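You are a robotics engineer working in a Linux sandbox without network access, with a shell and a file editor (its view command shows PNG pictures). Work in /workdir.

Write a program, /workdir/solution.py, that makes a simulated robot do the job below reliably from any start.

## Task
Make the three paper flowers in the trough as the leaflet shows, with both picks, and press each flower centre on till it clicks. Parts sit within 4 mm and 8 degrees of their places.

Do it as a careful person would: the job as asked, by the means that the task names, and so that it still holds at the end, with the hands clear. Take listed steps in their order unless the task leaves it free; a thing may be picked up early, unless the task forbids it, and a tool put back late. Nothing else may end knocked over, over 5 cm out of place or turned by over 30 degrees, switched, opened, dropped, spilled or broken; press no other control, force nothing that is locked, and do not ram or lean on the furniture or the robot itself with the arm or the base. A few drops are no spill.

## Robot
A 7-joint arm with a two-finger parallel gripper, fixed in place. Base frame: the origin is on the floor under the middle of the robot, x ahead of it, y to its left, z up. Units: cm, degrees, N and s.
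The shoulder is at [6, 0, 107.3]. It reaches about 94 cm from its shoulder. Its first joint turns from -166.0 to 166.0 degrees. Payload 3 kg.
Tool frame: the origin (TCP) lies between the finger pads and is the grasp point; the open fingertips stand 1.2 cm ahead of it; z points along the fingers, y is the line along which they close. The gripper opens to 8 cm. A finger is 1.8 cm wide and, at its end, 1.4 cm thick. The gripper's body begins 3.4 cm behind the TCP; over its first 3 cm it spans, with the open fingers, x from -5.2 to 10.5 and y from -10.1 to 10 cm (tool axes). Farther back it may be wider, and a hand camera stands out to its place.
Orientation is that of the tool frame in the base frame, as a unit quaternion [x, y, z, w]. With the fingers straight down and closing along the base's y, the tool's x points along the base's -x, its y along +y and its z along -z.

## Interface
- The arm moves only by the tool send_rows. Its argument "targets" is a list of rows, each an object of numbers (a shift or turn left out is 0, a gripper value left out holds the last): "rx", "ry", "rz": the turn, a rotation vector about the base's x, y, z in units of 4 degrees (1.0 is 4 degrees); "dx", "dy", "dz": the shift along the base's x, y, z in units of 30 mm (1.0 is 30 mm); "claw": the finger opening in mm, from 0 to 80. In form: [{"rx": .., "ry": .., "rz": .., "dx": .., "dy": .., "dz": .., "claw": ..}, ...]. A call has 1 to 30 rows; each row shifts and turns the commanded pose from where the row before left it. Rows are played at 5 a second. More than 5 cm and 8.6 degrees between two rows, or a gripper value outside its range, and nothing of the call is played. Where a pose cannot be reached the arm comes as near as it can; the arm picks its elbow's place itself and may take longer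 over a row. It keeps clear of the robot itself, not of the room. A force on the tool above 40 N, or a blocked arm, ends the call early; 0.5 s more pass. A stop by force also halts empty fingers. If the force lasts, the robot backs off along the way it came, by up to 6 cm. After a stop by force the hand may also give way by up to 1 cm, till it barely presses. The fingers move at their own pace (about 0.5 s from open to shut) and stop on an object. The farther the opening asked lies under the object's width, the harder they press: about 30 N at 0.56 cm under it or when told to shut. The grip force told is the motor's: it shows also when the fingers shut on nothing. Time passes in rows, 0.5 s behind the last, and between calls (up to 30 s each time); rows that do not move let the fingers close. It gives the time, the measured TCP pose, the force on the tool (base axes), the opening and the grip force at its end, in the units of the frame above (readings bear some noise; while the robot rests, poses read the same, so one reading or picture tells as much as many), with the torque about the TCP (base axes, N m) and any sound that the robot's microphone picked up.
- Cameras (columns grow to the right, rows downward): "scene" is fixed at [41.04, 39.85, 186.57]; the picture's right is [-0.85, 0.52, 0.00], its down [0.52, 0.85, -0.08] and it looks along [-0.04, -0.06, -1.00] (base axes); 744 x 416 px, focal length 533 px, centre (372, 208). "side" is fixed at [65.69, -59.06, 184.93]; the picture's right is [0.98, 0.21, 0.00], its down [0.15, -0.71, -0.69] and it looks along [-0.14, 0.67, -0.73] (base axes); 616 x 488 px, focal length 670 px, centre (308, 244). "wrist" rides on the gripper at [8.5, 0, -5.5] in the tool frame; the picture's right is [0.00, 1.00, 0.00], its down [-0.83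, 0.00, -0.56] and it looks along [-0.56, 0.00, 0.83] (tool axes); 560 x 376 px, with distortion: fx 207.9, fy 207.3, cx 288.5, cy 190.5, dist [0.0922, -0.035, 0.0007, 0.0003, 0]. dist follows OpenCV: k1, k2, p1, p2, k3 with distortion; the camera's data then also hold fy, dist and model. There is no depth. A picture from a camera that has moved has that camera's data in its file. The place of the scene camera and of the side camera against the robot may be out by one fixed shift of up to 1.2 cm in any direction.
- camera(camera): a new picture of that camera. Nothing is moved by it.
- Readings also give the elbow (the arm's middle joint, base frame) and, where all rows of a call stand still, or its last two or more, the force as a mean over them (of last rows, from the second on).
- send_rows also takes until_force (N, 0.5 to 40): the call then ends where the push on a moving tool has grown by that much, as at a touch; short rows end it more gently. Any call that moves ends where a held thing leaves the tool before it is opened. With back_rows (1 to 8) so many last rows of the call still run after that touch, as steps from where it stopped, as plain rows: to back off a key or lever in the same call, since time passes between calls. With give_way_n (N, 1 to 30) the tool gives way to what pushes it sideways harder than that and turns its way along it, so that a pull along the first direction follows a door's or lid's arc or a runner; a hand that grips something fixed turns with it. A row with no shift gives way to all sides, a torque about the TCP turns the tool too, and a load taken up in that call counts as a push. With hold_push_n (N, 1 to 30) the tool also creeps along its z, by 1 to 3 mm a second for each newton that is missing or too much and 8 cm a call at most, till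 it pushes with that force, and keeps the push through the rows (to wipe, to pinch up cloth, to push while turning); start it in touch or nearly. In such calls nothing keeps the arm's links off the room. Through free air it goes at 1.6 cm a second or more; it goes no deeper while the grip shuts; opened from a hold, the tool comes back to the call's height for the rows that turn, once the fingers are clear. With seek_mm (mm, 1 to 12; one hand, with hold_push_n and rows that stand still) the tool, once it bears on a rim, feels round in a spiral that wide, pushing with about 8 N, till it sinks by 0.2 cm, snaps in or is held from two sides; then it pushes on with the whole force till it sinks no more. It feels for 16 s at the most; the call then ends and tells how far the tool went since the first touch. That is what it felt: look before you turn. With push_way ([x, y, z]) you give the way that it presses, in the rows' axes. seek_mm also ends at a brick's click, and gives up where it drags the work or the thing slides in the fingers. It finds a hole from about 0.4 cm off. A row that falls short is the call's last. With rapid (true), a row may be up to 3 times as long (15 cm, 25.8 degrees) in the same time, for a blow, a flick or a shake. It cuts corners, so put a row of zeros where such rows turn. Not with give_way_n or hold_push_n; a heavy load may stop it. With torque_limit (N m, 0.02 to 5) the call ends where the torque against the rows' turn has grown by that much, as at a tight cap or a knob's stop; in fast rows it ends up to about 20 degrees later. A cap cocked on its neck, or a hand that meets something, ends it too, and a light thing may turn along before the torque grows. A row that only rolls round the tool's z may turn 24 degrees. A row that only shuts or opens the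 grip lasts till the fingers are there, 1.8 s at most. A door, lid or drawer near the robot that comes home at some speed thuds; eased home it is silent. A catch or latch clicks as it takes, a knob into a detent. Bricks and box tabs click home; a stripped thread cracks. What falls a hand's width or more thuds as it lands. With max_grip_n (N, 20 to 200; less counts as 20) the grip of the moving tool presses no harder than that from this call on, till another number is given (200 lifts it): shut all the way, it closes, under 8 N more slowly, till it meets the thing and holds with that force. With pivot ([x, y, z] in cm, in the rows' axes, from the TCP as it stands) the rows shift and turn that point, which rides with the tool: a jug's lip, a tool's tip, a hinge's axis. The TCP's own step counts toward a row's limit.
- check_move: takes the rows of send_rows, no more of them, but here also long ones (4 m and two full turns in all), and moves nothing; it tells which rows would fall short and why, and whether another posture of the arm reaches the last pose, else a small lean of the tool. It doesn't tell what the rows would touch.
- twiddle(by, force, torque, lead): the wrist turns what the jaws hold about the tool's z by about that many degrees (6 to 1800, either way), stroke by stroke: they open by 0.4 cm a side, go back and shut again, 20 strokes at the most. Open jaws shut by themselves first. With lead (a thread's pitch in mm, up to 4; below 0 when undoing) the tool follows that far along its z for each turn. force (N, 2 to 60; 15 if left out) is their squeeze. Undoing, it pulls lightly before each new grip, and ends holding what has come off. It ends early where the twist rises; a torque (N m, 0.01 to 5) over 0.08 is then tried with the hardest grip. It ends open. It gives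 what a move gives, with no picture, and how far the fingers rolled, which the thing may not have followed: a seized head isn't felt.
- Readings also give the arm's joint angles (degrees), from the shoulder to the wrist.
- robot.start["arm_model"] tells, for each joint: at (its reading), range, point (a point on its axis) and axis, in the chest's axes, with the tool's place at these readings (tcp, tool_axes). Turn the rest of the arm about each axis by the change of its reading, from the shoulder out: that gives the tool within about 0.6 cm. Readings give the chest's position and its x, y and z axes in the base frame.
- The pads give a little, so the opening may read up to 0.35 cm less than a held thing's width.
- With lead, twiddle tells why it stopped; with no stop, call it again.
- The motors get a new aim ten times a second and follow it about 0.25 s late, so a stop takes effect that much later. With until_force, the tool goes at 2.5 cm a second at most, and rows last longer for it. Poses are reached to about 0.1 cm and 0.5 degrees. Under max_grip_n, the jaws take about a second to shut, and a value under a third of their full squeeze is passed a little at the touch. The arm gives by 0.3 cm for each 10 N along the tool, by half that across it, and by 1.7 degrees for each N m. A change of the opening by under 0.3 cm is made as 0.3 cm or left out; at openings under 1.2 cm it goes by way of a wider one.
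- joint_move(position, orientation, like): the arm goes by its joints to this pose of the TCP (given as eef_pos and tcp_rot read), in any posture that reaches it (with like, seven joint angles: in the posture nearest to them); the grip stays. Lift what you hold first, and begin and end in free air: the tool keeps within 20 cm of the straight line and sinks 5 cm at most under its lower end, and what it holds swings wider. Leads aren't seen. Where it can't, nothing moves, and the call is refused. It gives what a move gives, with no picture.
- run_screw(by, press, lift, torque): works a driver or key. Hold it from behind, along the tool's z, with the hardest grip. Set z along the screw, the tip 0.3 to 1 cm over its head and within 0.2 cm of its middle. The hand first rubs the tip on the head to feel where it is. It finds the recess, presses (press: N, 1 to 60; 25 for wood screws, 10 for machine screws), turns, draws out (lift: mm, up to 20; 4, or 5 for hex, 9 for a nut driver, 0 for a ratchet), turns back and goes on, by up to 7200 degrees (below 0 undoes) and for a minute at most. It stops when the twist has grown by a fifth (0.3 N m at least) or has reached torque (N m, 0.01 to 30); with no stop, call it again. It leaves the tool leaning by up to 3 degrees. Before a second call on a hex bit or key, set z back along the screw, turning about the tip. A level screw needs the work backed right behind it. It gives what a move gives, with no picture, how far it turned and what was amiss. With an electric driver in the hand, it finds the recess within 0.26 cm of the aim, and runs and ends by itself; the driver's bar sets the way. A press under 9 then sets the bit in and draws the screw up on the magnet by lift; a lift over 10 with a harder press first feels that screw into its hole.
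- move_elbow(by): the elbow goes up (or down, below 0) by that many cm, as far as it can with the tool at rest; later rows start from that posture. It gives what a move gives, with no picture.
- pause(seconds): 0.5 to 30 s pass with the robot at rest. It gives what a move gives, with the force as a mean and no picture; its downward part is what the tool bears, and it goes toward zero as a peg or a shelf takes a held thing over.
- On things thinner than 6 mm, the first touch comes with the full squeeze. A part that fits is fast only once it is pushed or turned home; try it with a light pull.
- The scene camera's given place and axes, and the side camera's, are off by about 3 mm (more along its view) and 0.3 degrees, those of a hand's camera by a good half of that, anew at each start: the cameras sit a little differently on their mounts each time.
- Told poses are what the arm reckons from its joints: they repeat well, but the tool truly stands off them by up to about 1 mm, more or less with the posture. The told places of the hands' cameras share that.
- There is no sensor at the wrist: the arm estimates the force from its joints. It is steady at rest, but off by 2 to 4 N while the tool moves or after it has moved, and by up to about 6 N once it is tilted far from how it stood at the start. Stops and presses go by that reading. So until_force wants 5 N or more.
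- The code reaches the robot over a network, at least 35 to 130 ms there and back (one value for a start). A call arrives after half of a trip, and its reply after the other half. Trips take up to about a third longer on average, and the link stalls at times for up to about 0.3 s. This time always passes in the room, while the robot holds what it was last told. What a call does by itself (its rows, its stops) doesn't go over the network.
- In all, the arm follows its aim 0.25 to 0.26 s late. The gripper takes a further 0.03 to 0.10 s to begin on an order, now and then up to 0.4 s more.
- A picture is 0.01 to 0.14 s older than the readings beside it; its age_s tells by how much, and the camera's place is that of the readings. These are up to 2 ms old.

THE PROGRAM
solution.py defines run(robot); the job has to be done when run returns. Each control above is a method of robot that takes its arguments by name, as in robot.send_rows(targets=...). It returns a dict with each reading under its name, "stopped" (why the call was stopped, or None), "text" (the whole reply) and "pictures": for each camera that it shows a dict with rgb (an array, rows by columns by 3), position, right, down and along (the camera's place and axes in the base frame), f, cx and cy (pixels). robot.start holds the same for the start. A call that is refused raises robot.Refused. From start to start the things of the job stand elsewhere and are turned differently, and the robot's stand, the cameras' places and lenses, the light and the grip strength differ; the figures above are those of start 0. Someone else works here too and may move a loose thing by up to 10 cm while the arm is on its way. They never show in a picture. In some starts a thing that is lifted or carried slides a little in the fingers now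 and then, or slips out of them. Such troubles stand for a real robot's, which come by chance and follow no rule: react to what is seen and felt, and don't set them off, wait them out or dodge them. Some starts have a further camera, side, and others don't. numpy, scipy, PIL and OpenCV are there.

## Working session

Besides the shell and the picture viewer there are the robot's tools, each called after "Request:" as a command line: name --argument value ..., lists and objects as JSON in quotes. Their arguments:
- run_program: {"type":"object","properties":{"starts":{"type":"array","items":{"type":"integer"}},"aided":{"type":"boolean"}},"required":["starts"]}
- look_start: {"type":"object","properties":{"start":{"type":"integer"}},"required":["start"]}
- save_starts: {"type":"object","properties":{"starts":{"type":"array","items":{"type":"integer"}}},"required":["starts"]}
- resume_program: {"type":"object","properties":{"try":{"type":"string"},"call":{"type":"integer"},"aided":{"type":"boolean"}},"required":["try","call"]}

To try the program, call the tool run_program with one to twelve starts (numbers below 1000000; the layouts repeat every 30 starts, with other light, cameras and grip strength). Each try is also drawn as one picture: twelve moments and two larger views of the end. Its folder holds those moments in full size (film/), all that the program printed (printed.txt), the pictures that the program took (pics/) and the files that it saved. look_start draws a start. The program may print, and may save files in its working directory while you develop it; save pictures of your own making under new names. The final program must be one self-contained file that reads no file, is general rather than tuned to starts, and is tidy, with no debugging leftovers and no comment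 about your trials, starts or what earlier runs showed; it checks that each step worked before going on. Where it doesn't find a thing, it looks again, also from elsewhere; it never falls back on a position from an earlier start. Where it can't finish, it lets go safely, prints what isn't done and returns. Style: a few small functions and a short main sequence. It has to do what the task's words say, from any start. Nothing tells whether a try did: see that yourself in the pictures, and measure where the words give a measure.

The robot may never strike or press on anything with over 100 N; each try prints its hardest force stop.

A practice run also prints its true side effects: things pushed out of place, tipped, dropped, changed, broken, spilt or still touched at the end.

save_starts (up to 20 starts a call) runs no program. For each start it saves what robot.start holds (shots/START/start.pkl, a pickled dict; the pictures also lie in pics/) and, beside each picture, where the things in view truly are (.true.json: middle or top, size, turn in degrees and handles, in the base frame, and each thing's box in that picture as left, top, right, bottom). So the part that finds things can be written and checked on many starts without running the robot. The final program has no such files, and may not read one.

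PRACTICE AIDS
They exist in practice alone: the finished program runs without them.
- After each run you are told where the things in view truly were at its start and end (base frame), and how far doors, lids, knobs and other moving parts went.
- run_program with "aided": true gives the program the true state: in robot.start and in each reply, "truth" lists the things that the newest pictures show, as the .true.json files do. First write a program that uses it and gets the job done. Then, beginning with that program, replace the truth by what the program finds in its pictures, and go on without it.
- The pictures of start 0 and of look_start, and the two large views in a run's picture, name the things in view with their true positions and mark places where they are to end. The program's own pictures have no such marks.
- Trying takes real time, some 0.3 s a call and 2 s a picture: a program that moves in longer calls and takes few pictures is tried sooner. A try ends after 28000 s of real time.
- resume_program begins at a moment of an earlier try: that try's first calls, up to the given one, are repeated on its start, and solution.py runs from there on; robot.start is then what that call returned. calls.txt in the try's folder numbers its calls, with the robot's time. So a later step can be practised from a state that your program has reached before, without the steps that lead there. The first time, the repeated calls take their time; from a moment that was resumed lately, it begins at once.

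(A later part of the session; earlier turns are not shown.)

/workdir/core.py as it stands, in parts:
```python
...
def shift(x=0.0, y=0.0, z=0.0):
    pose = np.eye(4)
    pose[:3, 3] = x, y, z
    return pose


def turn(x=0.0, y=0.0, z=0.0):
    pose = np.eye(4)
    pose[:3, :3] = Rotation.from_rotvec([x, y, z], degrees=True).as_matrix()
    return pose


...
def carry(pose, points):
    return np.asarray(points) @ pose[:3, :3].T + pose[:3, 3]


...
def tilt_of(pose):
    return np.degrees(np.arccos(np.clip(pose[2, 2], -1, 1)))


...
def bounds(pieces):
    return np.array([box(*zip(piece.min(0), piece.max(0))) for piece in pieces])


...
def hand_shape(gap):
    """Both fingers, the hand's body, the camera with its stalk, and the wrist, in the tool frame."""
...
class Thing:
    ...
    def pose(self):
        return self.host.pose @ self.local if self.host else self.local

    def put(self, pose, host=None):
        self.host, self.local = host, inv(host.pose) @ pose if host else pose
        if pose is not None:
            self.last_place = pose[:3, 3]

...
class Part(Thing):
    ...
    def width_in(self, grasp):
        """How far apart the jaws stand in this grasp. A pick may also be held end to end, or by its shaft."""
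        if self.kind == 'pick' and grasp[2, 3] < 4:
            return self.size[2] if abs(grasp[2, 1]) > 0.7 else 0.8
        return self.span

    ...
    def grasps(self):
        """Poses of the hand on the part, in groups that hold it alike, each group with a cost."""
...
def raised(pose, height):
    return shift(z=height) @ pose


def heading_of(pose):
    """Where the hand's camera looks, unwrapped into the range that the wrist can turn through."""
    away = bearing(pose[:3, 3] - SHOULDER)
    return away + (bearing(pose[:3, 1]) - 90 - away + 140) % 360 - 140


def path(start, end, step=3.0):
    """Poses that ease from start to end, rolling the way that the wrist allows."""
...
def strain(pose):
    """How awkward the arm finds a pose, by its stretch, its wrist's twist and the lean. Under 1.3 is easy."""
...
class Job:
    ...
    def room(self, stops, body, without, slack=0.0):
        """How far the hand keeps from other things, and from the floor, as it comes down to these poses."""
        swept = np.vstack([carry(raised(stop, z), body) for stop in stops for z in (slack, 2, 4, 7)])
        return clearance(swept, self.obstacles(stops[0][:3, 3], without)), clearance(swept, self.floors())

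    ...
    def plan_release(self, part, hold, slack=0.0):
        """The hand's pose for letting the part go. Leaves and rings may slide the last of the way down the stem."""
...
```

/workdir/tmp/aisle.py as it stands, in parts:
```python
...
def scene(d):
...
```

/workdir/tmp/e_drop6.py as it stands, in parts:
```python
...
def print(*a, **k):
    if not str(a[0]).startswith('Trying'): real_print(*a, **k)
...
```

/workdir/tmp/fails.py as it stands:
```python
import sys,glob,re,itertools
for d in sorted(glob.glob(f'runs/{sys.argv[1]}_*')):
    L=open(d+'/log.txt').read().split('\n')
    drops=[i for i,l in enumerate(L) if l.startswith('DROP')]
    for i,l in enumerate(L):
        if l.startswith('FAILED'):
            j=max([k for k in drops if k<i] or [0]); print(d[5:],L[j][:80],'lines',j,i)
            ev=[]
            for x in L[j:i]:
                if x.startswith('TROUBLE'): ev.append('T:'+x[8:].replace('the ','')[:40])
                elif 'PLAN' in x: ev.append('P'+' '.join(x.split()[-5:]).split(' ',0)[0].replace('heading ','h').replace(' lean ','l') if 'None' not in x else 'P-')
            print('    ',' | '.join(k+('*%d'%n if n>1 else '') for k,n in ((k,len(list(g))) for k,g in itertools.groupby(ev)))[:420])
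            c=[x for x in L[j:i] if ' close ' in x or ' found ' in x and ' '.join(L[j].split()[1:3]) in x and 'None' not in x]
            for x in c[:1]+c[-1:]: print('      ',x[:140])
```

```bash
cd /workdir; python3 tmp/fails.py 078; for s in 205 206 208; do echo == $s; grep -n 'DROP\|PLAN\|TROUBLE\|close .* pick\|rest\|held' runs/078_start$s/log.txt | awk 'f;/DROP/{f=1}' | cut -c1-130 | sed -n 1,400p | (if [ $s = 206 ]; then head -42; else awk '/DROP teal/{f=1}f' | head -42; fi); done
```

```text
078_start205 DROP teal pick [73.12 27.34 84.7 ] # 93 p 27 lines 121 537
     T:teal pick is not in hand | P7.36 h129l35 | T:teal pick is no longer where it was | P26.09 h223l35 | T:jaws missed teal pick | P26.02 h223l35 | P14.07 h43l22 | P19.13 h43l22 | P20.77 h223l20 | P23.79 h223l35 | P20.73 h223l20 | P14.08 h43l22 | P6.87 h133l43 | P7.05 h133l43 | P11.65 h133l0 | P11.66 h133l0 | P- | P6.92 h133l43 | T:teal pick did not go in | P-*3 | T:no room to take teal pick | P-*3 | T:no room to take t
        p30 found teal pick -0.00 [79.67 20.05 75.48] yaw 134.3 tilt 0.0 
        p105 close teal pick 0.97 [74.52 48.34 75.11] yaw -73.4 tilt 89.3 
078_start206 DROP red pick [76.51 19.95 84.7 ] # 23 p 8 lines 28 457
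     T:red pick is not in hand | P11.63 h48l12 | P10.73 h132l0 | T:hand met something | P11.71 h132l0 | P10.53 h96l0 | P10.49 h98l0 | P10.49 h97l0 | P10.53 h96l0 | P10.49 h96l0 | P10.49 h97l0 | P10.59 h98l0 | P10.56 h97l0
        p11 found red pick -0.00 [71.92 24.69 75.47] yaw 132.7 tilt 0.0 
        p95 close red pick 0.83 [69.43  8.08 75.66] yaw -174.0 tilt 90.4 
078_start208 DROP teal pick [71.91 10.53 84.7 ] # 99 p 29 lines 134 523
     T:teal pick is not in hand | P14.02 h45l0 | P11.02 h138l0 | T:teal pick is no longer where it was | P12.34 h133l20 | T:teal pick is no longer where it was | P10.49 h-36l0 | P10.45 h-36l0 | P11.02 h-36l0 | P10.47 h-36l0 | P10.46 h-36l0 | P10.49 h-36l0*3 | P10.48 h-36l0*2 | P10.50 h-36l0*2 | P10.74 h-36l0 | P5.51 h-34l43 | T:teal pick is not in hand | P14.43 h-39l0 | T:teal pick is no longer where it was | P14.45 h-39l
        p32 found teal pick 0.05 [71.92  9.77 75.49] yaw 131.5 tilt 0.0 
        p115 close teal pick 0.94 [68.33 25.02 75.12] yaw -39.2 tilt 88.9 
== 205
122:DROP teal pick [73.12 27.34 84.7 ] # 93 p 27
130: p28 held teal pick 0.00 [0.05 0.03 5.48] change [ 0.  0. -0.] [-0.  0.  0.] 
131:TROUBLE the teal pick is not in the hand
132: p29 held teal pick 0.00 [0.05 0.03 5.48] change [ 0.  0. -0.] [-0.  0.  0.] 
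153: p34 close teal pick 0.95 [73.25 27.92 75.94] yaw -141.2 tilt 84.2 
154:#128 PLAN teal pick 7.36 heading 129 lean 35
158: p35 close teal pick 0.90 [73.26 27.93 75.94] yaw -140.6 tilt 83.7 
161: p36 close teal pick 0.45 [73.26 27.93 75.94] yaw -140.4 tilt 83.3 
162:TROUBLE the teal pick is no longer where it was
181: p41 close teal pick 0.96 [77.51 28.19 75.58] yaw -136.5 tilt 87.4 
182:#152 PLAN teal pick 26.09 heading 223 lean 35
187: p42 close teal pick 0.82 [77.37 28.1  75.67] yaw -139.0 tilt 88.8 
190: p43 close teal pick 0.85 [77.34 28.13 75.65] yaw -138.2 tilt 89.2 
198: p44 rest teal pick 0.19 [-1.18  2.75  1.66] change [ 0.21 -0.11  0.  ] 
199:TROUBLE the jaws missed the teal pick
200: p45 held teal pick 0.37 [-1.28  2.84  1.96] change [ 0.1  -0.02  0.3 ] [ 2.11  1.45 -1.5 ] 
222: p50 close teal pick 0.96 [77.99 27.92 75.64] yaw -136.7 tilt 87.3 
223:#189 PLAN teal pick 26.02 heading 223 lean 35
224:#191 PLAN teal pick 14.07 heading 43 lean 22
225:#196 PLAN teal pick 19.13 heading 43 lean 22
226:#200 PLAN teal pick 20.77 heading 223 lean 20
227:#203 PLAN teal pick 23.79 heading 223 lean 35
228:#208 PLAN teal pick 20.73 heading 223 lean 20
229:#212 PLAN teal pick 14.08 heading 43 lean 22
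230:#217 PLAN teal pick 6.87 heading 133 lean 43
231:#223 PLAN teal pick 7.05 heading 133 lean 43
232:#226 PLAN teal pick 11.65 heading 133 lean 0
233:#231 PLAN teal pick 11.66 heading 133 lean 0
234:#232 PLAN teal pick 35.00 None
263: p55 close teal pick 0.97 [76.15 26.22 75.6 ] yaw -137.0 tilt 86.7 
264:#260 PLAN teal pick 6.92 heading 133 lean 43
268: p56 close teal pick 0.80 [76.14 26.26 75.67] yaw -136.8 tilt 87.1 
271: p57 close teal pick 0.84 [76.1  26.25 75.64] yaw -137.8 tilt 88.5 
277: p58 rest teal pick 0.96 [2.88 0.04 4.61] change [ 0.15  0.04 -0.  ] 
281: p59 held teal pick 0.96 [2.56 0.03 4.89] change [-0.32 -0.01  0.29] [ 0.3  -4.38  0.16] 
286: p60 held teal pick 0.95 [2.46 0.03 4.98] change [-0.1   0.    0.08] [ 0.38 -1.32  0.51] 
290: p61 held teal pick 0.94 [2.46 0.03 4.98] change [-0.   -0.    0.01] [-0.01 -0.06 -0.02] 
294: p62 held teal pick 0.94 [2.45 0.03 5.  ] change [-0.01  0.01  0.01] [ 0.18 -0.17  0.47] 
300: p63 held teal pick 0.92 [2.5  0.04 4.95] change [ 0.06  0.   -0.04] [0.01 0.76 0.04] 
304: p64 held teal pick 0.93 [2.46 0.03 4.99] change [-0.05 -0.    0.04] [-0.01 -0.6  -0.04] 
310:TROUBLE the teal pick did not go in
311: p65 held teal pick 0.00 [2.56 0.03 4.89] change [ 0.11 -0.01 -0.09] [-0.55  1.4  -0.96] 
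== 206
36: p9 held red pick 0.01 [0.19 0.01 5.44] change [ 0.    0.   -0.02] [-0.03  0.02  0.01] 
37:TROUBLE the red pick is not in the hand
38: p10 held red pick 0.00 [0.18 0.01 5.46] change [ 0.  0. -0.] [-0.  0.  0.] 
60: p15 close red pick 0.91 [75.86 19.32 77.15] yaw -40.2 tilt 103.8 
61:#64 PLAN red pick 11.63 heading 48 lean 12
65: p16 close red pick 0.85 [75.94 19.32 77.15] yaw -40.6 tilt 104.0 
68: p17 close red pick 0.90 [75.86 19.32 77.17] yaw -40.4 tilt 103.7 
74: p18 rest red pick 0.71 [-4.12 -0.04  0.8 ] change [ 0.03 -0.04 -0.  ] 
100: p23 close red pick 0.95 [71.49 10.1  75.43] yaw -138.2 tilt 86.7 
101:#119 PLAN red pick 10.73 heading 132 lean 0
105: p24 close red pick 0.90 [71.41 10.1  75.66] yaw -139.3 tilt 90.2 
108: p25 close red pick 0.93 [71.38 10.13 75.68] yaw -139.3 tilt 90.5 
111:TROUBLE the hand met something
131: p30 close red pick 0.94 [71.5  10.12 75.46] yaw -138.2 tilt 87.2 
132:#163 PLAN red pick 11.71 heading 132 lean 0
136: p31 close red pick 0.94 [71.42 10.12 75.66] yaw -139.5 tilt 90.4 
139: p32 close red pick 0.92 [71.42 10.08 75.72] yaw -139.3 tilt 90.4 
146: p33 rest red pick 0.98 [5.12 0.04 1.4 ] change [0.06 0.04 0.  ] 
173: p38 close red pick 0.96 [69.25  8.06 75.63] yaw -173.9 tilt 88.4 
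174:#220 PLAN red pick 10.53 heading 96 lean 0
178: p39 close red pick 0.77 [69.17  8.08 75.67] yaw -174.8 tilt 90.1 
181: p40 close red pick 0.86 [69.15  8.12 75.69] yaw -174.9 tilt 90.6 
187: p41 rest red pick 1.00 [ 5.09 -0.07  1.37] change [ 0.07 -0.07  0.  ] 
212: p46 close red pick 0.94 [69.36  8.09 75.6 ] yaw -172.4 tilt 88.8 
213:#278 PLAN red pick 10.49 heading 98 lean 0
217: p47 close red pick 0.82 [69.26  8.1  75.66] yaw -173.4 tilt 90.4 
220: p48 close red pick 0.87 [69.28  8.15 75.66] yaw -173.1 tilt 90.5 
226: p49 rest red pick 0.97 [ 5.14 -0.05  1.31] change [ 0.15 -0.05  0.  ] 
251: p54 close red pick 0.93 [69.35  8.09 75.62] yaw -173.2 tilt 88.8 
252:#336 PLAN red pick 10.49 heading 97 lean 0
256: p55 close red pick 0.86 [69.31  8.11 75.66] yaw -173.8 tilt 90.2 
259: p56 close red pick 0.87 [69.27  8.1  75.71] yaw -173.8 tilt 90.7 
265: p57 rest red pick 0.98 [5.07 0.05 1.32] change [0.05 0.05 0.  ] 
290: p62 close red pick 0.93 [69.29  8.17 75.6 ] yaw -173.5 tilt 88.3 
291:#387 PLAN red pick 10.53 heading 96 lean 0
295: p63 close red pick 0.91 [69.21  8.2  75.66] yaw -174.7 tilt 90.2 
298: p64 close red pick 0.90 [69.2   8.22 75.69] yaw -174.7 tilt 90.7 
304: p65 rest red pick 0.94 [5.18 0.03 1.36] change [0.09 0.03 0.  ] 
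331: p70 close red pick 0.93 [69.38  8.01 75.68] yaw -173.9 tilt 89.0 
332:#441 PLAN red pick 10.49 heading 96 lean 0
336: p71 close red pick 0.85 [69.32  8.05 75.68] yaw -174.8 tilt 90.5 
339: p72 close red pick 0.88 [69.32  8.07 75.69] yaw -174.5 tilt 90.7 
== 208
135:DROP teal pick [71.91 10.53 84.7 ] # 99 p 29
143: p30 held teal pick 0.00 [0.11 0.02 5.47] change [-0. -0.  0.] [ 0. -0. -0.] 
144:TROUBLE the teal pick is not in the hand
145: p31 held teal pick 0.00 [0.11 0.02 5.47] change [0. 0. 0.] [-0.  0. -0.] 
230: p57 close teal pick 0.52 [72.17 10.35 76.74] yaw 38.0 tilt 77.3 
231:#173 PLAN teal pick 14.02 heading 45 lean 0
235: p58 close teal pick 0.58 [71.94 10.7  76.74] yaw 35.6 tilt 77.5 
238: p59 close teal pick 0.44 [71.95 10.61 76.76] yaw 37.6 tilt 77.3 
244: p60 rest teal pick 0.24 [0.26 2.81 1.56] change [ 0.29  0.02 -0.02] 
270: p65 close teal pick 0.56 [66.24  1.78 77.28] yaw 29.5 tilt 100.1 
271:#241 PLAN teal pick 11.02 heading 138 lean 0
275: p66 close teal pick 0.22 [66.17  1.9  77.69] yaw 33.4 tilt 100.3 
276:TROUBLE the teal pick is no longer where it was
296: p71 close teal pick 0.48 [62.43  5.27 75.97] yaw 60.2 tilt 96.5 
309: p75 close teal pick 0.73 [65.74  2.01 78.98] yaw 142.5 tilt 135.3 
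310:#309 PLAN teal pick 12.34 heading 133 lean 20
314: p76 close teal pick 0.17 [65.87  2.04 80.37] yaw 150.0 tilt 135.6 
315:TROUBLE the teal pick is no longer where it was
335: p81 close teal pick 0.54 [62.51  5.39 75.65] yaw 55.4 tilt 92.3 
336:#364 PLAN teal pick 10.49 heading -36 lean 0
337:#395 PLAN teal pick 10.45 heading -36 lean 0
338:#427 PLAN teal pick 11.02 heading -36 lean 0
339:#461 PLAN teal pick 10.47 heading -36 lean 0
340:#496 PLAN teal pick 10.46 heading -36 lean 0
341:#532 PLAN teal pick 10.49 heading -36 lean 0
342:#568 PLAN teal pick 10.49 heading -36 lean 0
343:#604 PLAN teal pick 10.49 heading -36 lean 0
344:#640 PLAN teal pick 10.48 heading -36 lean 0
345:#676 PLAN teal pick 10.48 heading -36 lean 0
346:#711 PLAN teal pick 10.50 heading -36 lean 0
347:#745 PLAN teal pick 10.50 heading -36 lean 0
348:#782 PLAN teal pick 10.74 heading -36 lean 0
376: p86 close teal pick 0.95 [63.6   4.81 75.85] yaw 55.6 tilt 91.6 
377:#832 PLAN teal pick 5.51 heading -34 lean 43
381: p87 close teal pick 0.90 [63.59  4.81 75.86] yaw 56.0 tilt 91.7 
384: p88 close teal pick 0.85 [63.56  4.8  75.8 ] yaw 55.5 tilt 90.0 
390: p89 rest teal pick 0.98 [3.14 0.08 4.31] change [ 0.14  0.08 -0.  ] 
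394:    #851 t657 n13 [57.36 18.07 96.8 ] h22 j32 e[0. 0. 0.] F[-0.2, 3.7, 0.4] gap 1.56 0.1 heard: thud stopped in row 8: the hel
396: p90 held teal pick 0.00 [3.14 0.08 4.31] change [0. 0. 0.] [ 0.  0. -0.] 
397:TROUBLE the teal pick is not in the hand
398: p91 held teal pick 0.00 [3.14 0.08 4.31] change [0. 0. 0.] [ 0.  0. -0.] 
419: p96 close teal pick 0.85 [64.85 24.27 75.05] yaw -39.3 tilt 88.7 
```

```bash
cd /workdir && cat tmp/crop.py; sed -n 153,200p runs/078_start205/log.txt | cut -c1-170; sed -n 264,345p runs/078_start205/log.txt | cut -c1-170; ls runs/078_start205 | grep -E 'd0(3[3-6]|4[1-5]|5[7-9]|6[0-5])'
```

```text
import sys
from PIL import Image
# usage: crop.py file:x0,y0,x1,y1 ...
ims=[]
for a in sys.argv[1:]:
    f,_,b=a.partition(':'); im=Image.open(f if f.startswith(('/','tmp')) else 'runs/'+f).convert('RGB')
    if b: im=im.crop(tuple(map(int,b.split(','))))
    k=min(560/im.width,480/im.height); ims.append(im.resize((int(im.width*k),int(im.height*k)),Image.LANCZOS))
W=2 if len(ims)>1 else 1; H=max(i.height for i in ims)
o=Image.new('RGB',(560*W,H*((len(ims)+W-1)//W)))
for k,i in enumerate(ims): o.paste(i,(560*(k%W),H*(k//W)))
o.save('tmp/v.png')
 p34 close teal pick 0.95 [73.25 27.92 75.94] yaw -141.2 tilt 84.2 
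#128 PLAN teal pick 7.36 heading 129 lean 35
    #130 t186 n3 [72.2  31.38 91.69] h59 j-17 e[-0.07 -0.05 -0.01] F[-0.7, 0.3, 1.9] gap 8.0 0.2
    #131 t190 n21 [64.68 27.43 91.69] h128 j-26 e[-0.02  0.02 -0.01] F[0.3, 0.3, 1.5] gap 3.49 0.1
    #132 t192 n4 [64.63 27.41 81.67] h128 j-24 e[-0.07 -0.   -0.03] F[0.0, 0.2, 1.6] gap 3.49 0.1
 p35 close teal pick 0.90 [73.26 27.93 75.94] yaw -140.6 tilt 83.7 
    #134 t193 n3 [70.11 31.71 81.68] h128 j-20 e[-0.06 -0.07 -0.02] F[0.5, -0.1, 2.5] gap 3.49 0.0
    #135 t194 n1 [70.08 31.74 81.69] h128 j-20 e[-0.09 -0.04 -0.01] F[0.3, 0.1, 2.3] gap 3.49 0.0
 p36 close teal pick 0.45 [73.26 27.93 75.94] yaw -140.4 tilt 83.3 
TROUBLE the teal pick is no longer where it was
    #137 t197 n9 [70.16 31.74 94.5 ] h128 j-21 e[-0.01 -0.04  0.  ] F[0.1, 0.5, 1.2] gap 3.49 0.1
    #138 t203 n30 [ 72.86  19.19 100.96] h16 j-27 e[-0.06  0.02 -0.04] F[0.0, 0.7, 1.3] gap 7.96 0.1
 p37 racks 0.96 [78.37 20.74 74.97] yaw 134.2 tilt 0.0 
 p37 found teal pick -0.00 [79.67 20.05 75.47] yaw 134.2 tilt 0.0 
 p37 found dark green stem 0.23 [88.4  23.92 75.47] yaw 134.2 tilt 0.0 
 p37 found light brown stem 0.54 [78.89 33.1  75.47] yaw 134.2 tilt 0.0 
 p37 found light green stem 0.41 [83.62 28.52 75.47] yaw 134.2 tilt 0.0 
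    #140 t206 n6 [70.29 28.54 94.94] h-13 j-30 e[-0.07 -0.03 -0.06] F[0.1, 0.4, 0.6] gap 7.96 0.0
    #142 t210 n15 [71.63 25.38 95.  ] h57 j-18 e[-0.03 -0.04  0.  ] F[-1.0, -0.4, 1.0] gap 7.96 0.1
 p39 found teal pick 0.92 [77.53 28.19 75.67] yaw -137.2 tilt 88.9 
 p39 found brown centre 0.60 [71.82 35.29 74.91] yaw 2.9 tilt 0.0 
 p39 found yellow centre 0.62 [82.33 15.12 75.45] yaw -1.1 tilt 0.1 
 p39 found cream centre 0.85 [75.36 17.85 75.46] yaw 1.1 tilt 0.1 
    #144 t218 n14 [75.26 28.64 91.68] h-12 j-28 e[-0.03 -0.06 -0.02] F[-1.3, 0.1, 1.7] gap 7.96 0.2
    #145 t219 n3 [75.22 28.66 84.92] h-12 j-26 e[-0.07 -0.04  0.03] F[0.0, -0.7, 1.2] gap 7.96 0.1
    #147 t221 n3 [75.15 28.78 91.75] h-12 j-29 e[-0.14  0.08  0.05] F[-0.5, 0.8, 1.5] gap 7.96 0.0
    #148 t224 n15 [74.14 31.1  91.7 ] h58 j-15 e[-0.08 -0.06  0.  ] F[-1.0, 0.2, 1.6] gap 7.96 0.1
    #149 t226 n3 [74.22 31.09 84.86] h58 j-16 e[ 0.   -0.07 -0.03] F[-0.2, -0.5, 1.6] gap 7.96 0.1
 p41 close teal pick 0.96 [77.51 28.19 75.58] yaw -136.5 tilt 87.4 
#152 PLAN teal pick 26.09 heading 223 lean 35
    #154 t228 n3 [74.22 31.15 91.75] h58 j-16 e[ 0.   -0.01  0.05] F[0.3, 0.1, 0.2] gap 7.96 0.0
    #155 t234 n30 [79.46 26.14 91.67] h202 j21 e[-0.05  0.03 -0.03] F[-1.9, 2.1, 1.7] gap 6.5 0.1
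    #156 t237 n10 [80.35 25.22 91.72] h223 j38 e[-0.07 -0.03  0.02] F[-0.2, 1.7, 3.2] gap 6.5 0.0
    #157 t238 n4 [80.39 25.2  81.04] h223 j35 e[-0.03 -0.05 -0.01] F[-1.7, 1.5, 3.5] gap 6.5 0.1
 p42 close teal pick 0.82 [77.37 28.1  75.67] yaw -139.0 tilt 88.8 
    #159 t240 n3 [75.57 30.31 81.08] h223 j29 e[-0.05 -0.02  0.03] F[-0.8, 0.8, 2.9] gap 6.5 0.1
    #160 t241 n1 [75.59 30.3  81.08] h223 j29 e[-0.03 -0.03  0.03] F[-0.9, 1.1, 3.0] gap 6.5 0.1
 p43 close teal pick 0.85 [77.34 28.13 75.65] yaw -138.2 tilt 89.2 
    #162 t242 n1 [75.44 30.4  78.92] h222 j22 e[-0.03  0.06 -0.03] F[-2.1, 1.3, 3.4] gap 6.5 0.0
    #163 t243 n2 [75.4  30.29 77.67] h222 j22 e[-0.07 -0.05  0.22] F[-1.9, 1.7, 6.9] gap 6.5 0.0
    #164 t245 n9 [75.45 30.38 77.68] h222 j22 e[-0.02  0.04  0.23] F[0.0, 2.6, 6.1] gap 6.5 0.1
    #165 t248 n9 [75.44 30.37 77.68] h222 j20 e[-0.03  0.03  0.23] F[-1.1, 3.0, 9.6] gap 6.5 1.5
    #166 t250 n9 [75.49 30.38 77.63] h222 j21 e[0.02 0.04 0.18] F[-2.6, 2.2, 12.4] gap 6.51 0.7
    #167 t252 n9 [75.56 30.34 77.67] h222 j22 e[0. 0. 0.] F[-2.5, -0.6, 7.1] gap 6.48 0.0 stopped in row 6: the force on the tool changed by as much as was asked; the com
    #168 t253 n1 [75.52 30.42 77.71] h222 j21 e[-0.04  0.08  0.04] F[-2.2, 3.0, 7.0] gap 4.46 0.2
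 p44 rest teal pick 0.19 [-1.18  2.75  1.66] change [ 0.21 -0.11  0.  ] 
TROUBLE the jaws missed the teal pick
 p45 held teal pick 0.37 [-1.28  2.84  1.96] change [ 0.1  -0.02  0.3 ] [ 2.11  1.45 -1.5 ] 
#260 PLAN teal pick 6.92 heading 133 lean 43
    #262 t365 n3 [74.95 29.6  91.66] h57 j15 e[ 0.03  0.02 -0.04] F[-0.7, 0.8, 1.1] gap 8.0 0.2
    #263 t370 n24 [67.49 25.31 91.7 ] h133 j7 e[-0.02  0.07  0.  ] F[0.5, 1.4, 2.6] gap 3.52 0.2
    #264 t372 n4 [67.49 25.28 81.15] h133 j6 e[-0.02  0.04 -0.06] F[0.3, 0.8, 2.2] gap 3.52 0.0
 p56 close teal pick 0.80 [76.14 26.26 75.67] yaw -136.8 tilt 87.1 
    #266 t373 n3 [72.66 30.04 81.18] h133 j7 e[ 0.01  0.04 -0.03] F[-0.5, 0.8, 2.2] gap 3.52 0.1
    #267 t374 n1 [72.64 30.01 81.17] h133 j7 e[-0.01  0.01 -0.04] F[-0.1, 0.7, 2.5] gap 3.52 0.0
 p57 close teal pick 0.84 [76.1  26.25 75.64] yaw -137.8 tilt 88.5 
    #269 t375 n1 [72.68 30.1  79.05] h132 j6 e[ 0.05 -0.02 -0.01] F[0.0, 1.3, 3.4] gap 3.52 0.0
    #270 t376 n2 [72.64 30.09 77.56] h132 j6 e[ 0.01 -0.03  0.  ] F[0.2, 1.0, 2.3] gap 3.52 0.0
    #271 t379 n9 [72.68 30.12 77.55] h132 j6 e[ 0.05  0.   -0.01] F[-0.2, 0.5, 2.2] gap 3.52 0.0
    #272 t381 n7 [72.65 30.11 77.04] h132 j6 e[ 0.02 -0.01 -0.02] F[-0.2, 0.2, 3.0] gap 3.52 0.0
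    #273 t382 n1 [72.66 30.11 77.05] h132 j6 e[ 0.03 -0.01 -0.01] F[-0.3, 0.0, 2.7] gap 2.66 19.4
 p58 rest teal pick 0.96 [2.88 0.04 4.61] change [ 0.15  0.04 -0.  ] 
    #275 t384 n5 [72.6  30.18 80.75] h132 j6 e[-0.03  0.06 -0.01] F[-0.9, 1.0, 1.2] gap 2.66 19.2
    #277 t386 n5 [72.57 30.12 95.08] h132 j9 e[-0.06  0.   -0.03] F[-0.5, 0.5, 2.0] gap 2.66 19.3
    #278 t392 n28 [57.14 42.75 97.99] h40 j17 e[-0.07  0.04 -0.01] F[-0.3, 0.0, 0.5] gap 2.66 19.6
 p59 held teal pick 0.96 [2.56 0.03 4.89] change [-0.32 -0.01  0.29] [ 0.3  -4.38  0.16] 
 p59 base trough 0.86 [60.52 45.44 75.01] yaw 62.6 tilt 0.0 
    #280 t397 n23 [63.05 48.5  95.35] h-31 j-9 e[ 0.01  0.06 -0.04] F[-0.9, 1.0, 1.8] gap 2.66 19.2
    #281 t399 n4 [63.03 48.52 85.96] h-31 j-10 e[-0.01  0.08 -0.05] F[0.1, 0.1, 2.2] gap 2.66 19.4
    #282 t401 n9 [63.03 48.48 85.97] h-31 j-9 e[-0.01  0.04 -0.04] F[0.1, 1.1, 2.0] gap 2.66 19.1
 p60 held teal pick 0.95 [2.46 0.03 4.98] change [-0.1   0.    0.08] [ 0.38 -1.32  0.51] 
 p60 base trough 0.71 [60.5  45.52 75.01] yaw 63.0 tilt 0.1 
miss [-0.11  0.2   0.05] [1.04 1.27 0.97]
    #284 t404 n9 [62.91 48.66 86.  ] h-31 j-9 e[-0.02  0.02 -0.06] F[0.0, 1.6, 1.9] gap 2.66 19.5
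 p61 held teal pick 0.94 [2.46 0.03 4.98] change [-0.   -0.    0.01] [-0.01 -0.06 -0.02] 
 p61 base trough 0.70 [60.56 45.53 75.02] yaw 63.4 tilt 0.1 
miss [ 0.05  0.04 -0.01] [1.08 1.35 1.29]
    #286 t406 n9 [63.06 48.54 86.07] h-30 j-8 e[-0.04 -0.01 -0.02] F[-1.6, 1.8, 2.8] gap 2.66 19.3
 p62 held teal pick 0.94 [2.45 0.03 5.  ] change [-0.01  0.01  0.01] [ 0.18 -0.17  0.47] 
 p62 base trough 0.65 [60.5  45.52 75.01] yaw 63.1 tilt 0.2 
miss [-0.06  0.02 -0.01] [-0.14  0.21  0.47]
    #288 t409 n9 [63.01 48.64 86.01] h-30 j-8 e[-0.03  0.07 -0.07] F[-0.6, 1.1, 2.9] gap 2.66 20.0
    #289 t412 n9 [63.08 48.48 86.12] h-30 j-8 e[ 0.04 -0.09  0.04] F[0.2, 0.4, 2.8] gap 2.66 19.7
    #290 t414 n9 [62.97 48.65 86.05] h-30 j-8 e[-0.07  0.08 -0.03] F[0.0, 1.3, 2.3] gap 2.66 19.8
 p63 held teal pick 0.92 [2.5  0.04 4.95] change [ 0.06  0.   -0.04] [0.01 0.76 0.04] 
 p63 base trough 0.64 [60.57 45.51 75.02] yaw 63.5 tilt 0.2 
miss [ 0.15 -0.14 -0.  ] [-0.88 -0.66  0.79]
    #292 t417 n9 [63.16 48.49 86.07] h-30 j-8 e[ 0.04 -0.02  0.02] F[-0.5, 0.9, 2.7] gap 2.66 19.1
 p64 held teal pick 0.93 [2.46 0.03 4.99] change [-0.05 -0.    0.04] [-0.01 -0.6  -0.04] 
 p64 base trough 0.68 [60.49 45.53 75.  ] yaw 63.1 tilt 0.2 
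miss [-0.14  0.02 -0.04] [-0.55 -0.14  0.42]
    #294 t420 n9 [62.98 48.54 86.06] h-30 j-8 e[0.   0.01 0.05] F[-0.1, 1.0, 3.2] gap 2.66 19.5
    #295 t421 n9 [63.02 48.47 84.79] h-30 j-8 e[0. 0. 0.] F[0.3, 1.9, 1.7] gap 1.22 0.0 heard: thud stopped in row 6: the force on the tool changed by as much as was aske
    #296 t422 n2 [62.95 48.56 86.11] h-29 j-8 e[-0.03  0.03  0.1 ] F[0.4, 2.2, 2.8] gap 1.62 0.1
TROUBLE the teal pick did not go in
 p65 held teal pick 0.00 [2.56 0.03 4.89] change [ 0.11 -0.01 -0.09] [-0.55  1.4  -0.96] 
    #298 t424 n1 [62.96 48.55 86.1 ] h-29 j-8 e[-0.02  0.02  0.09] F[-0.7, 1.5, 2.7] gap 3.61 0.1
    #299 t426 n4 [62.93 48.55 89.13] h-29 j-8 e[-0.05  0.02  0.12] F[-0.2, 0.7, 2.2] gap 3.61 0.1
    #300 t427 n4 [62.99 48.48 94.58] h-29 j-7 e[ 0.01 -0.05  0.08] F[-0.3, 1.4, 2.1] gap 3.61 0.1
    #301 t431 n17 [ 73.31  18.92 101.06] h16 j9 e[-0.01  0.03  0.06] F[-0.5, 1.2, 1.5] gap 8.0 0.1
 p66 racks 0.95 [78.78 20.42 74.97] yaw 133.7 tilt 0.0 
 p66 found teal pick 0.00 [80.08 19.71 75.47] yaw 133.7 tilt 0.0 
 p66 found dark green stem 0.18 [88.18 23.32 75.47] yaw 133.7 tilt 0.0 
 p66 found light brown stem 0.49 [79.72 33.1  75.47] yaw 133.7 tilt 0.0 
 p66 found light green stem 0.40 [83.9  28.08 75.47] yaw 133.7 tilt 0.0 
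    #303 t435 n11 [61.12 47.74 95.07] h4 j12 e[-0.03  0.03  0.07] F[-0.3, -0.3, 1.0] gap 8.0 0.1
    #305 t438 n15 [63.34 45.14 95.07] h75 j23 e[0.02 0.06 0.07] F[-1.3, 0.3, 0.6] gap 8.0 0.1
 p68 found teal pick 0.61 [74.53 48.35 75.09] yaw -73.5 tilt 88.9 
 p68 found brown centre 0.66 [71.63 35.25 75.16] yaw 6.3 tilt 0.1 
 p68 found yellow centre 0.00 None 
 p68 found cream centre 0.22 [47.55 55.78 79.08] yaw 39.7 tilt 90.0 
    #307 t447 n15 [67.48 42.96 91.72] h1 j9 e[-0.03  0.05  0.02] F[-0.9, -0.4, 1.3] gap 8.0 0.0
    #308 t448 n1 [67.57 42.94 90.29] h1 j9 e[0.06 0.03 0.13] F[0.5, 1.1, 2.6] gap 8.0 0.0
    #310 t449 n1 [67.5  42.91 91.75] h1 j9 e[-0.01 -0.    0.05] F[-0.7, 0.9, 0.8] gap 8.0 0.2
    #311 t452 n15 [66.03 44.98 91.8 ] h71 j22 e[-0.01  0.04  0.1 ] F[-0.3, 0.0, 1.0] gap 8.0 0.0
    #312 t453 n1 [66.01 44.99 90.25] h71 j22 e[-0.03  0.05  0.09] F[-0.6, 0.3, 1.6] gap 8.0 0.0
 p70 close teal pick 0.97 [74.51 48.33 75.12] yaw -73.4 tilt 89.1 
#313 PLAN teal pick 35.00 None
draw 180 -1.2
draw 140 0.1
draw -140 1.3
#313 PLAN teal pick 35.00 None
draw 90 -0.1
draw -90 1.4
#313 PLAN teal pick 35.00 None
TROUBLE no room to take the teal pick
    #314 t455 n3 [66.01 44.95 94.57] h71 j22 e[-0.03  0.01  0.07] F[-0.8, 0.0, 1.2] gap 8.0 0.0
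    #315 t458 n12 [ 73.35  18.83 101.13] h16 j11 e[ 0.03 -0.05  0.13] F[0.0, 1.1, 0.4] gap 8.0 0.0
 p71 racks 0.95 [78.78 20.36 74.97] yaw 133.7 tilt 0.0 
 p71 found teal pick 0.00 [80.11 19.51 75.47] yaw 133.7 tilt 0.0 
d034_close_teal_pick.jpg
d035_close_teal_pick.jpg
d036_close_teal_pick.jpg
d041_close_teal_pick.jpg
d042_close_teal_pick.jpg
d043_close_teal_pick.jpg
d045_held.jpg
d057_close_teal_pick.jpg
d059_held.jpg
d059_place.jpg
d060_held.jpg
d060_place.jpg
d061_held.jpg
d061_place.jpg
d062_held.jpg
d062_place.jpg
d063_held.jpg
d063_place.jpg
d064_held.jpg
d064_place.jpg
d065_held.jpg
```

```bash
cd /workdir && R=078_start205; python3 tmp/crop.py $R/d035_close_teal_pick.jpg $R/d036_close_teal_pick.jpg $R/d043_close_teal_pick.jpg $R/d045_held.jpg $R/d063_place.jpg $R/d070_close_teal_pick.jpg
```

```text
(no output)
```

View /workdir/tmp/v.png

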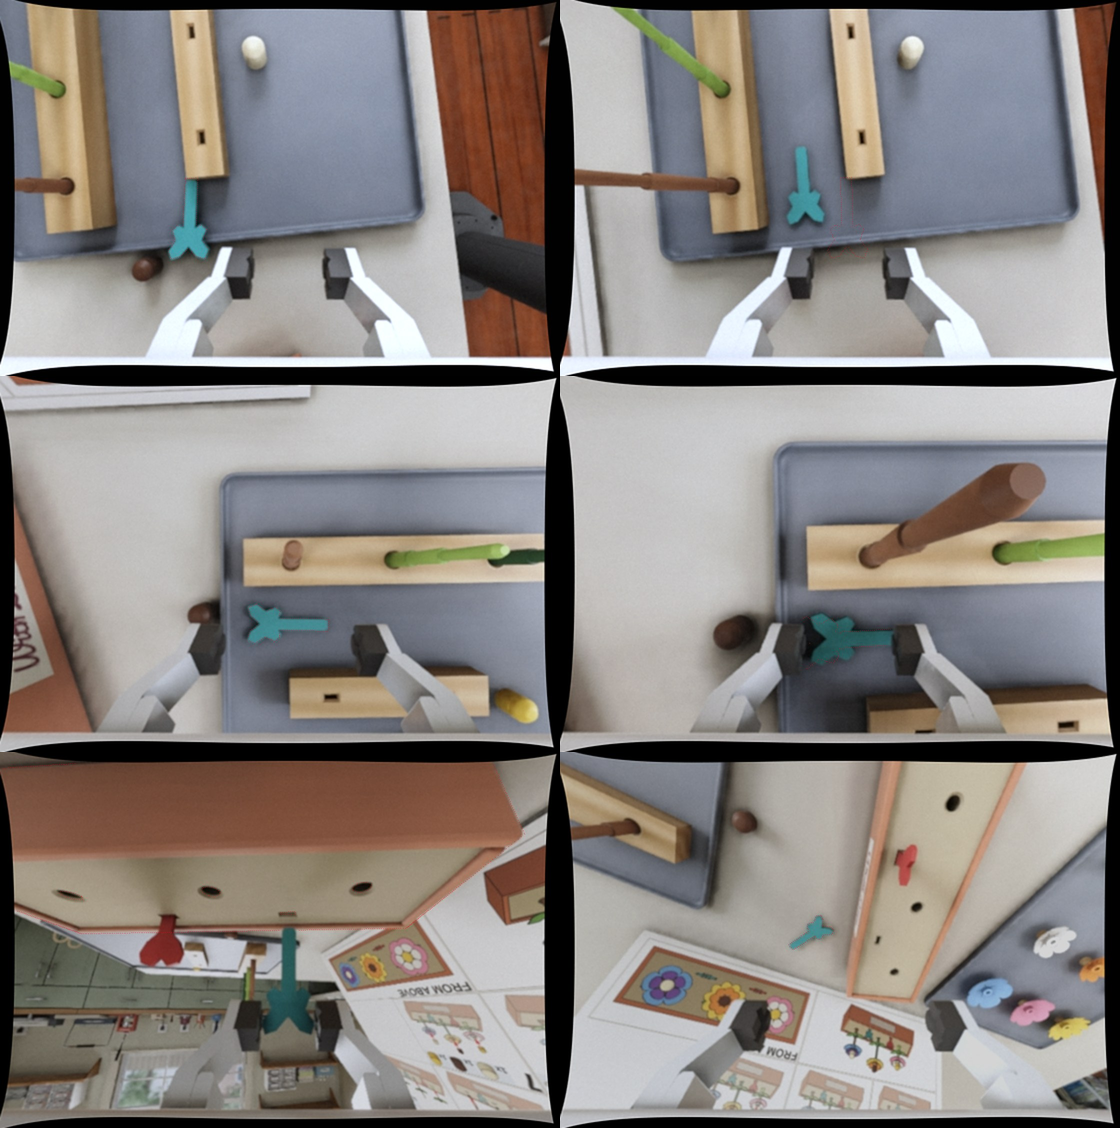

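```bash
cd /workdir && cat > tmp/t206.py <<'EOF'
import sys; sys.path.insert(0, 'tmp'); sys.path.insert(0, '.')
from aisle import *
job = scene('runs/066_start192'); 
job = scene('runs/077_start206'); part = job.parts[0]
part.put(shift(69.29, 8.17, 75.66) @ turn(z=-173.5) @ turn(x=90)); print(carry(inv(job.racks.pose), part.pose[:3, 3]))
for extra, hands in part.grasps():
    h = hands[0]; g = inv(part.pose) @ h
    if part.width_in(g) != part.span: continue
    print(f'h{heading_of(h):.0f} lean{180 - tilt_of(h):.0f} strain {strain(h):.1f} {strain(raised(h, 15)):.1f}', np.round(job.room([h], bounds(hand_shape(3.4)), [part], .5), 2), job.plan_release(part, inv(g))[0], tilt_of(inv(g)))
EOF
python3 tmp/t206.py; grep -n "racks\|trough 0" runs/078_start206/log.txt | head -20 | cut -c1-100; R=078_start208; python3 tmp/crop.py $R/d057_close_teal_pick.jpg $R/d059_close_teal_pick.jpg $R/d065_close_teal_pick.jpg $R/d081_close_teal_pick.jpg $R/d096_close_teal_pick.jpg $R/d115_close_teal_pick.jpg
```

```text
[-4.12 12.97  0.7 ]
h97 lean43 strain 2.1 2.1 [-0.5   0.48] 2.4487721400205533 133.00000000000003
h96 lean35 strain 1.7 1.7 [0.2  0.48] inf 125.00000000000001
h96 lean22 strain 1.2 1.2 [1.31 0.48] inf 68.0
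h96 lean12 strain 0.8 0.8 [1.54 0.48] inf 78.00000000000001
h96 lean0 strain 0.2 0.2 [1.63 0.48] inf 90.00000000000001
h96 lean20 strain 1.1 1.1 [1.29 0.48] inf 110.0
h-84 lean43 strain 5.5 5.5 [-0.22  0.48] inf 47.00000000000004
h-84 lean35 strain 5.2 5.2 [0.67 0.48] inf 55.00000000000003
h-84 lean22 strain 4.5 4.5 [0.41 0.48] inf 112.00000000000003
h-84 lean12 strain 3.4 3.4 [1.25 0.48] inf 102.00000000000001
h-84 lean0 strain 2.2 2.2 [1.39 0.48] inf 90.00000000000003
h-84 lean20 strain 4.3 4.3 [1.43 0.48] inf 70.00000000000003
6: p4 trough 0.62 [59.07 40.85 75.02] yaw -150.4 tilt 0.0 
9: p5 racks 0.86 [76.03 20.02 74.96] yaw 132.7 tilt 0.0 
43: p11 racks 0.86 [76.07 20.01 74.97] yaw 132.7 tilt 0.0 
83: p19 racks 0.91 [76.04 20.01 74.96] yaw 132.7 tilt 0.0 
114: p26 racks 0.90 [76.04 20.   74.96] yaw 132.7 tilt 0.0 
156: p34 racks 0.89 [76.01 20.   74.96] yaw 132.7 tilt 0.0 
195: p42 racks 0.89 [76.06 20.03 74.96] yaw 132.8 tilt 0.0 
234: p50 racks 0.90 [76.08 20.02 74.94] yaw 132.9 tilt 0.0 
273: p58 racks 0.89 [76.17 20.05 74.96] yaw 132.9 tilt 0.0 
314: p66 racks 0.91 [76.21 20.04 74.96] yaw 133.0 tilt 0.0 
355: p74 racks 0.90 [76.22 20.04 74.97] yaw 133.0 tilt 0.0 
394: p82 racks 0.90 [76.26 20.06 74.96] yaw 133.1 tilt 0.0 
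433: p90 racks 0.91 [76.75 20.24 74.97] yaw 133.5 tilt 0.0 
461: p96 racks 0.92 [76.77 20.24 74.96] yaw 133.6 tilt 0.0 
496: p102 racks 0.94 [76.77 20.24 74.96] yaw 133.5 tilt 0.0 
532: p110 base trough 0.98 [59.05 40.92 75.02] yaw -150.6 tilt 0.1 
537: p111 base trough 0.98 [59.05 40.92 75.01] yaw -150.6 tilt 0.2 
541: p112 base trough 0.98 [59.05 40.93 75.02] yaw -150.6 tilt 0.2 
548: p113 base trough 0.91 [59.05 40.9  74.99] yaw -150.5 tilt 0.0 
```

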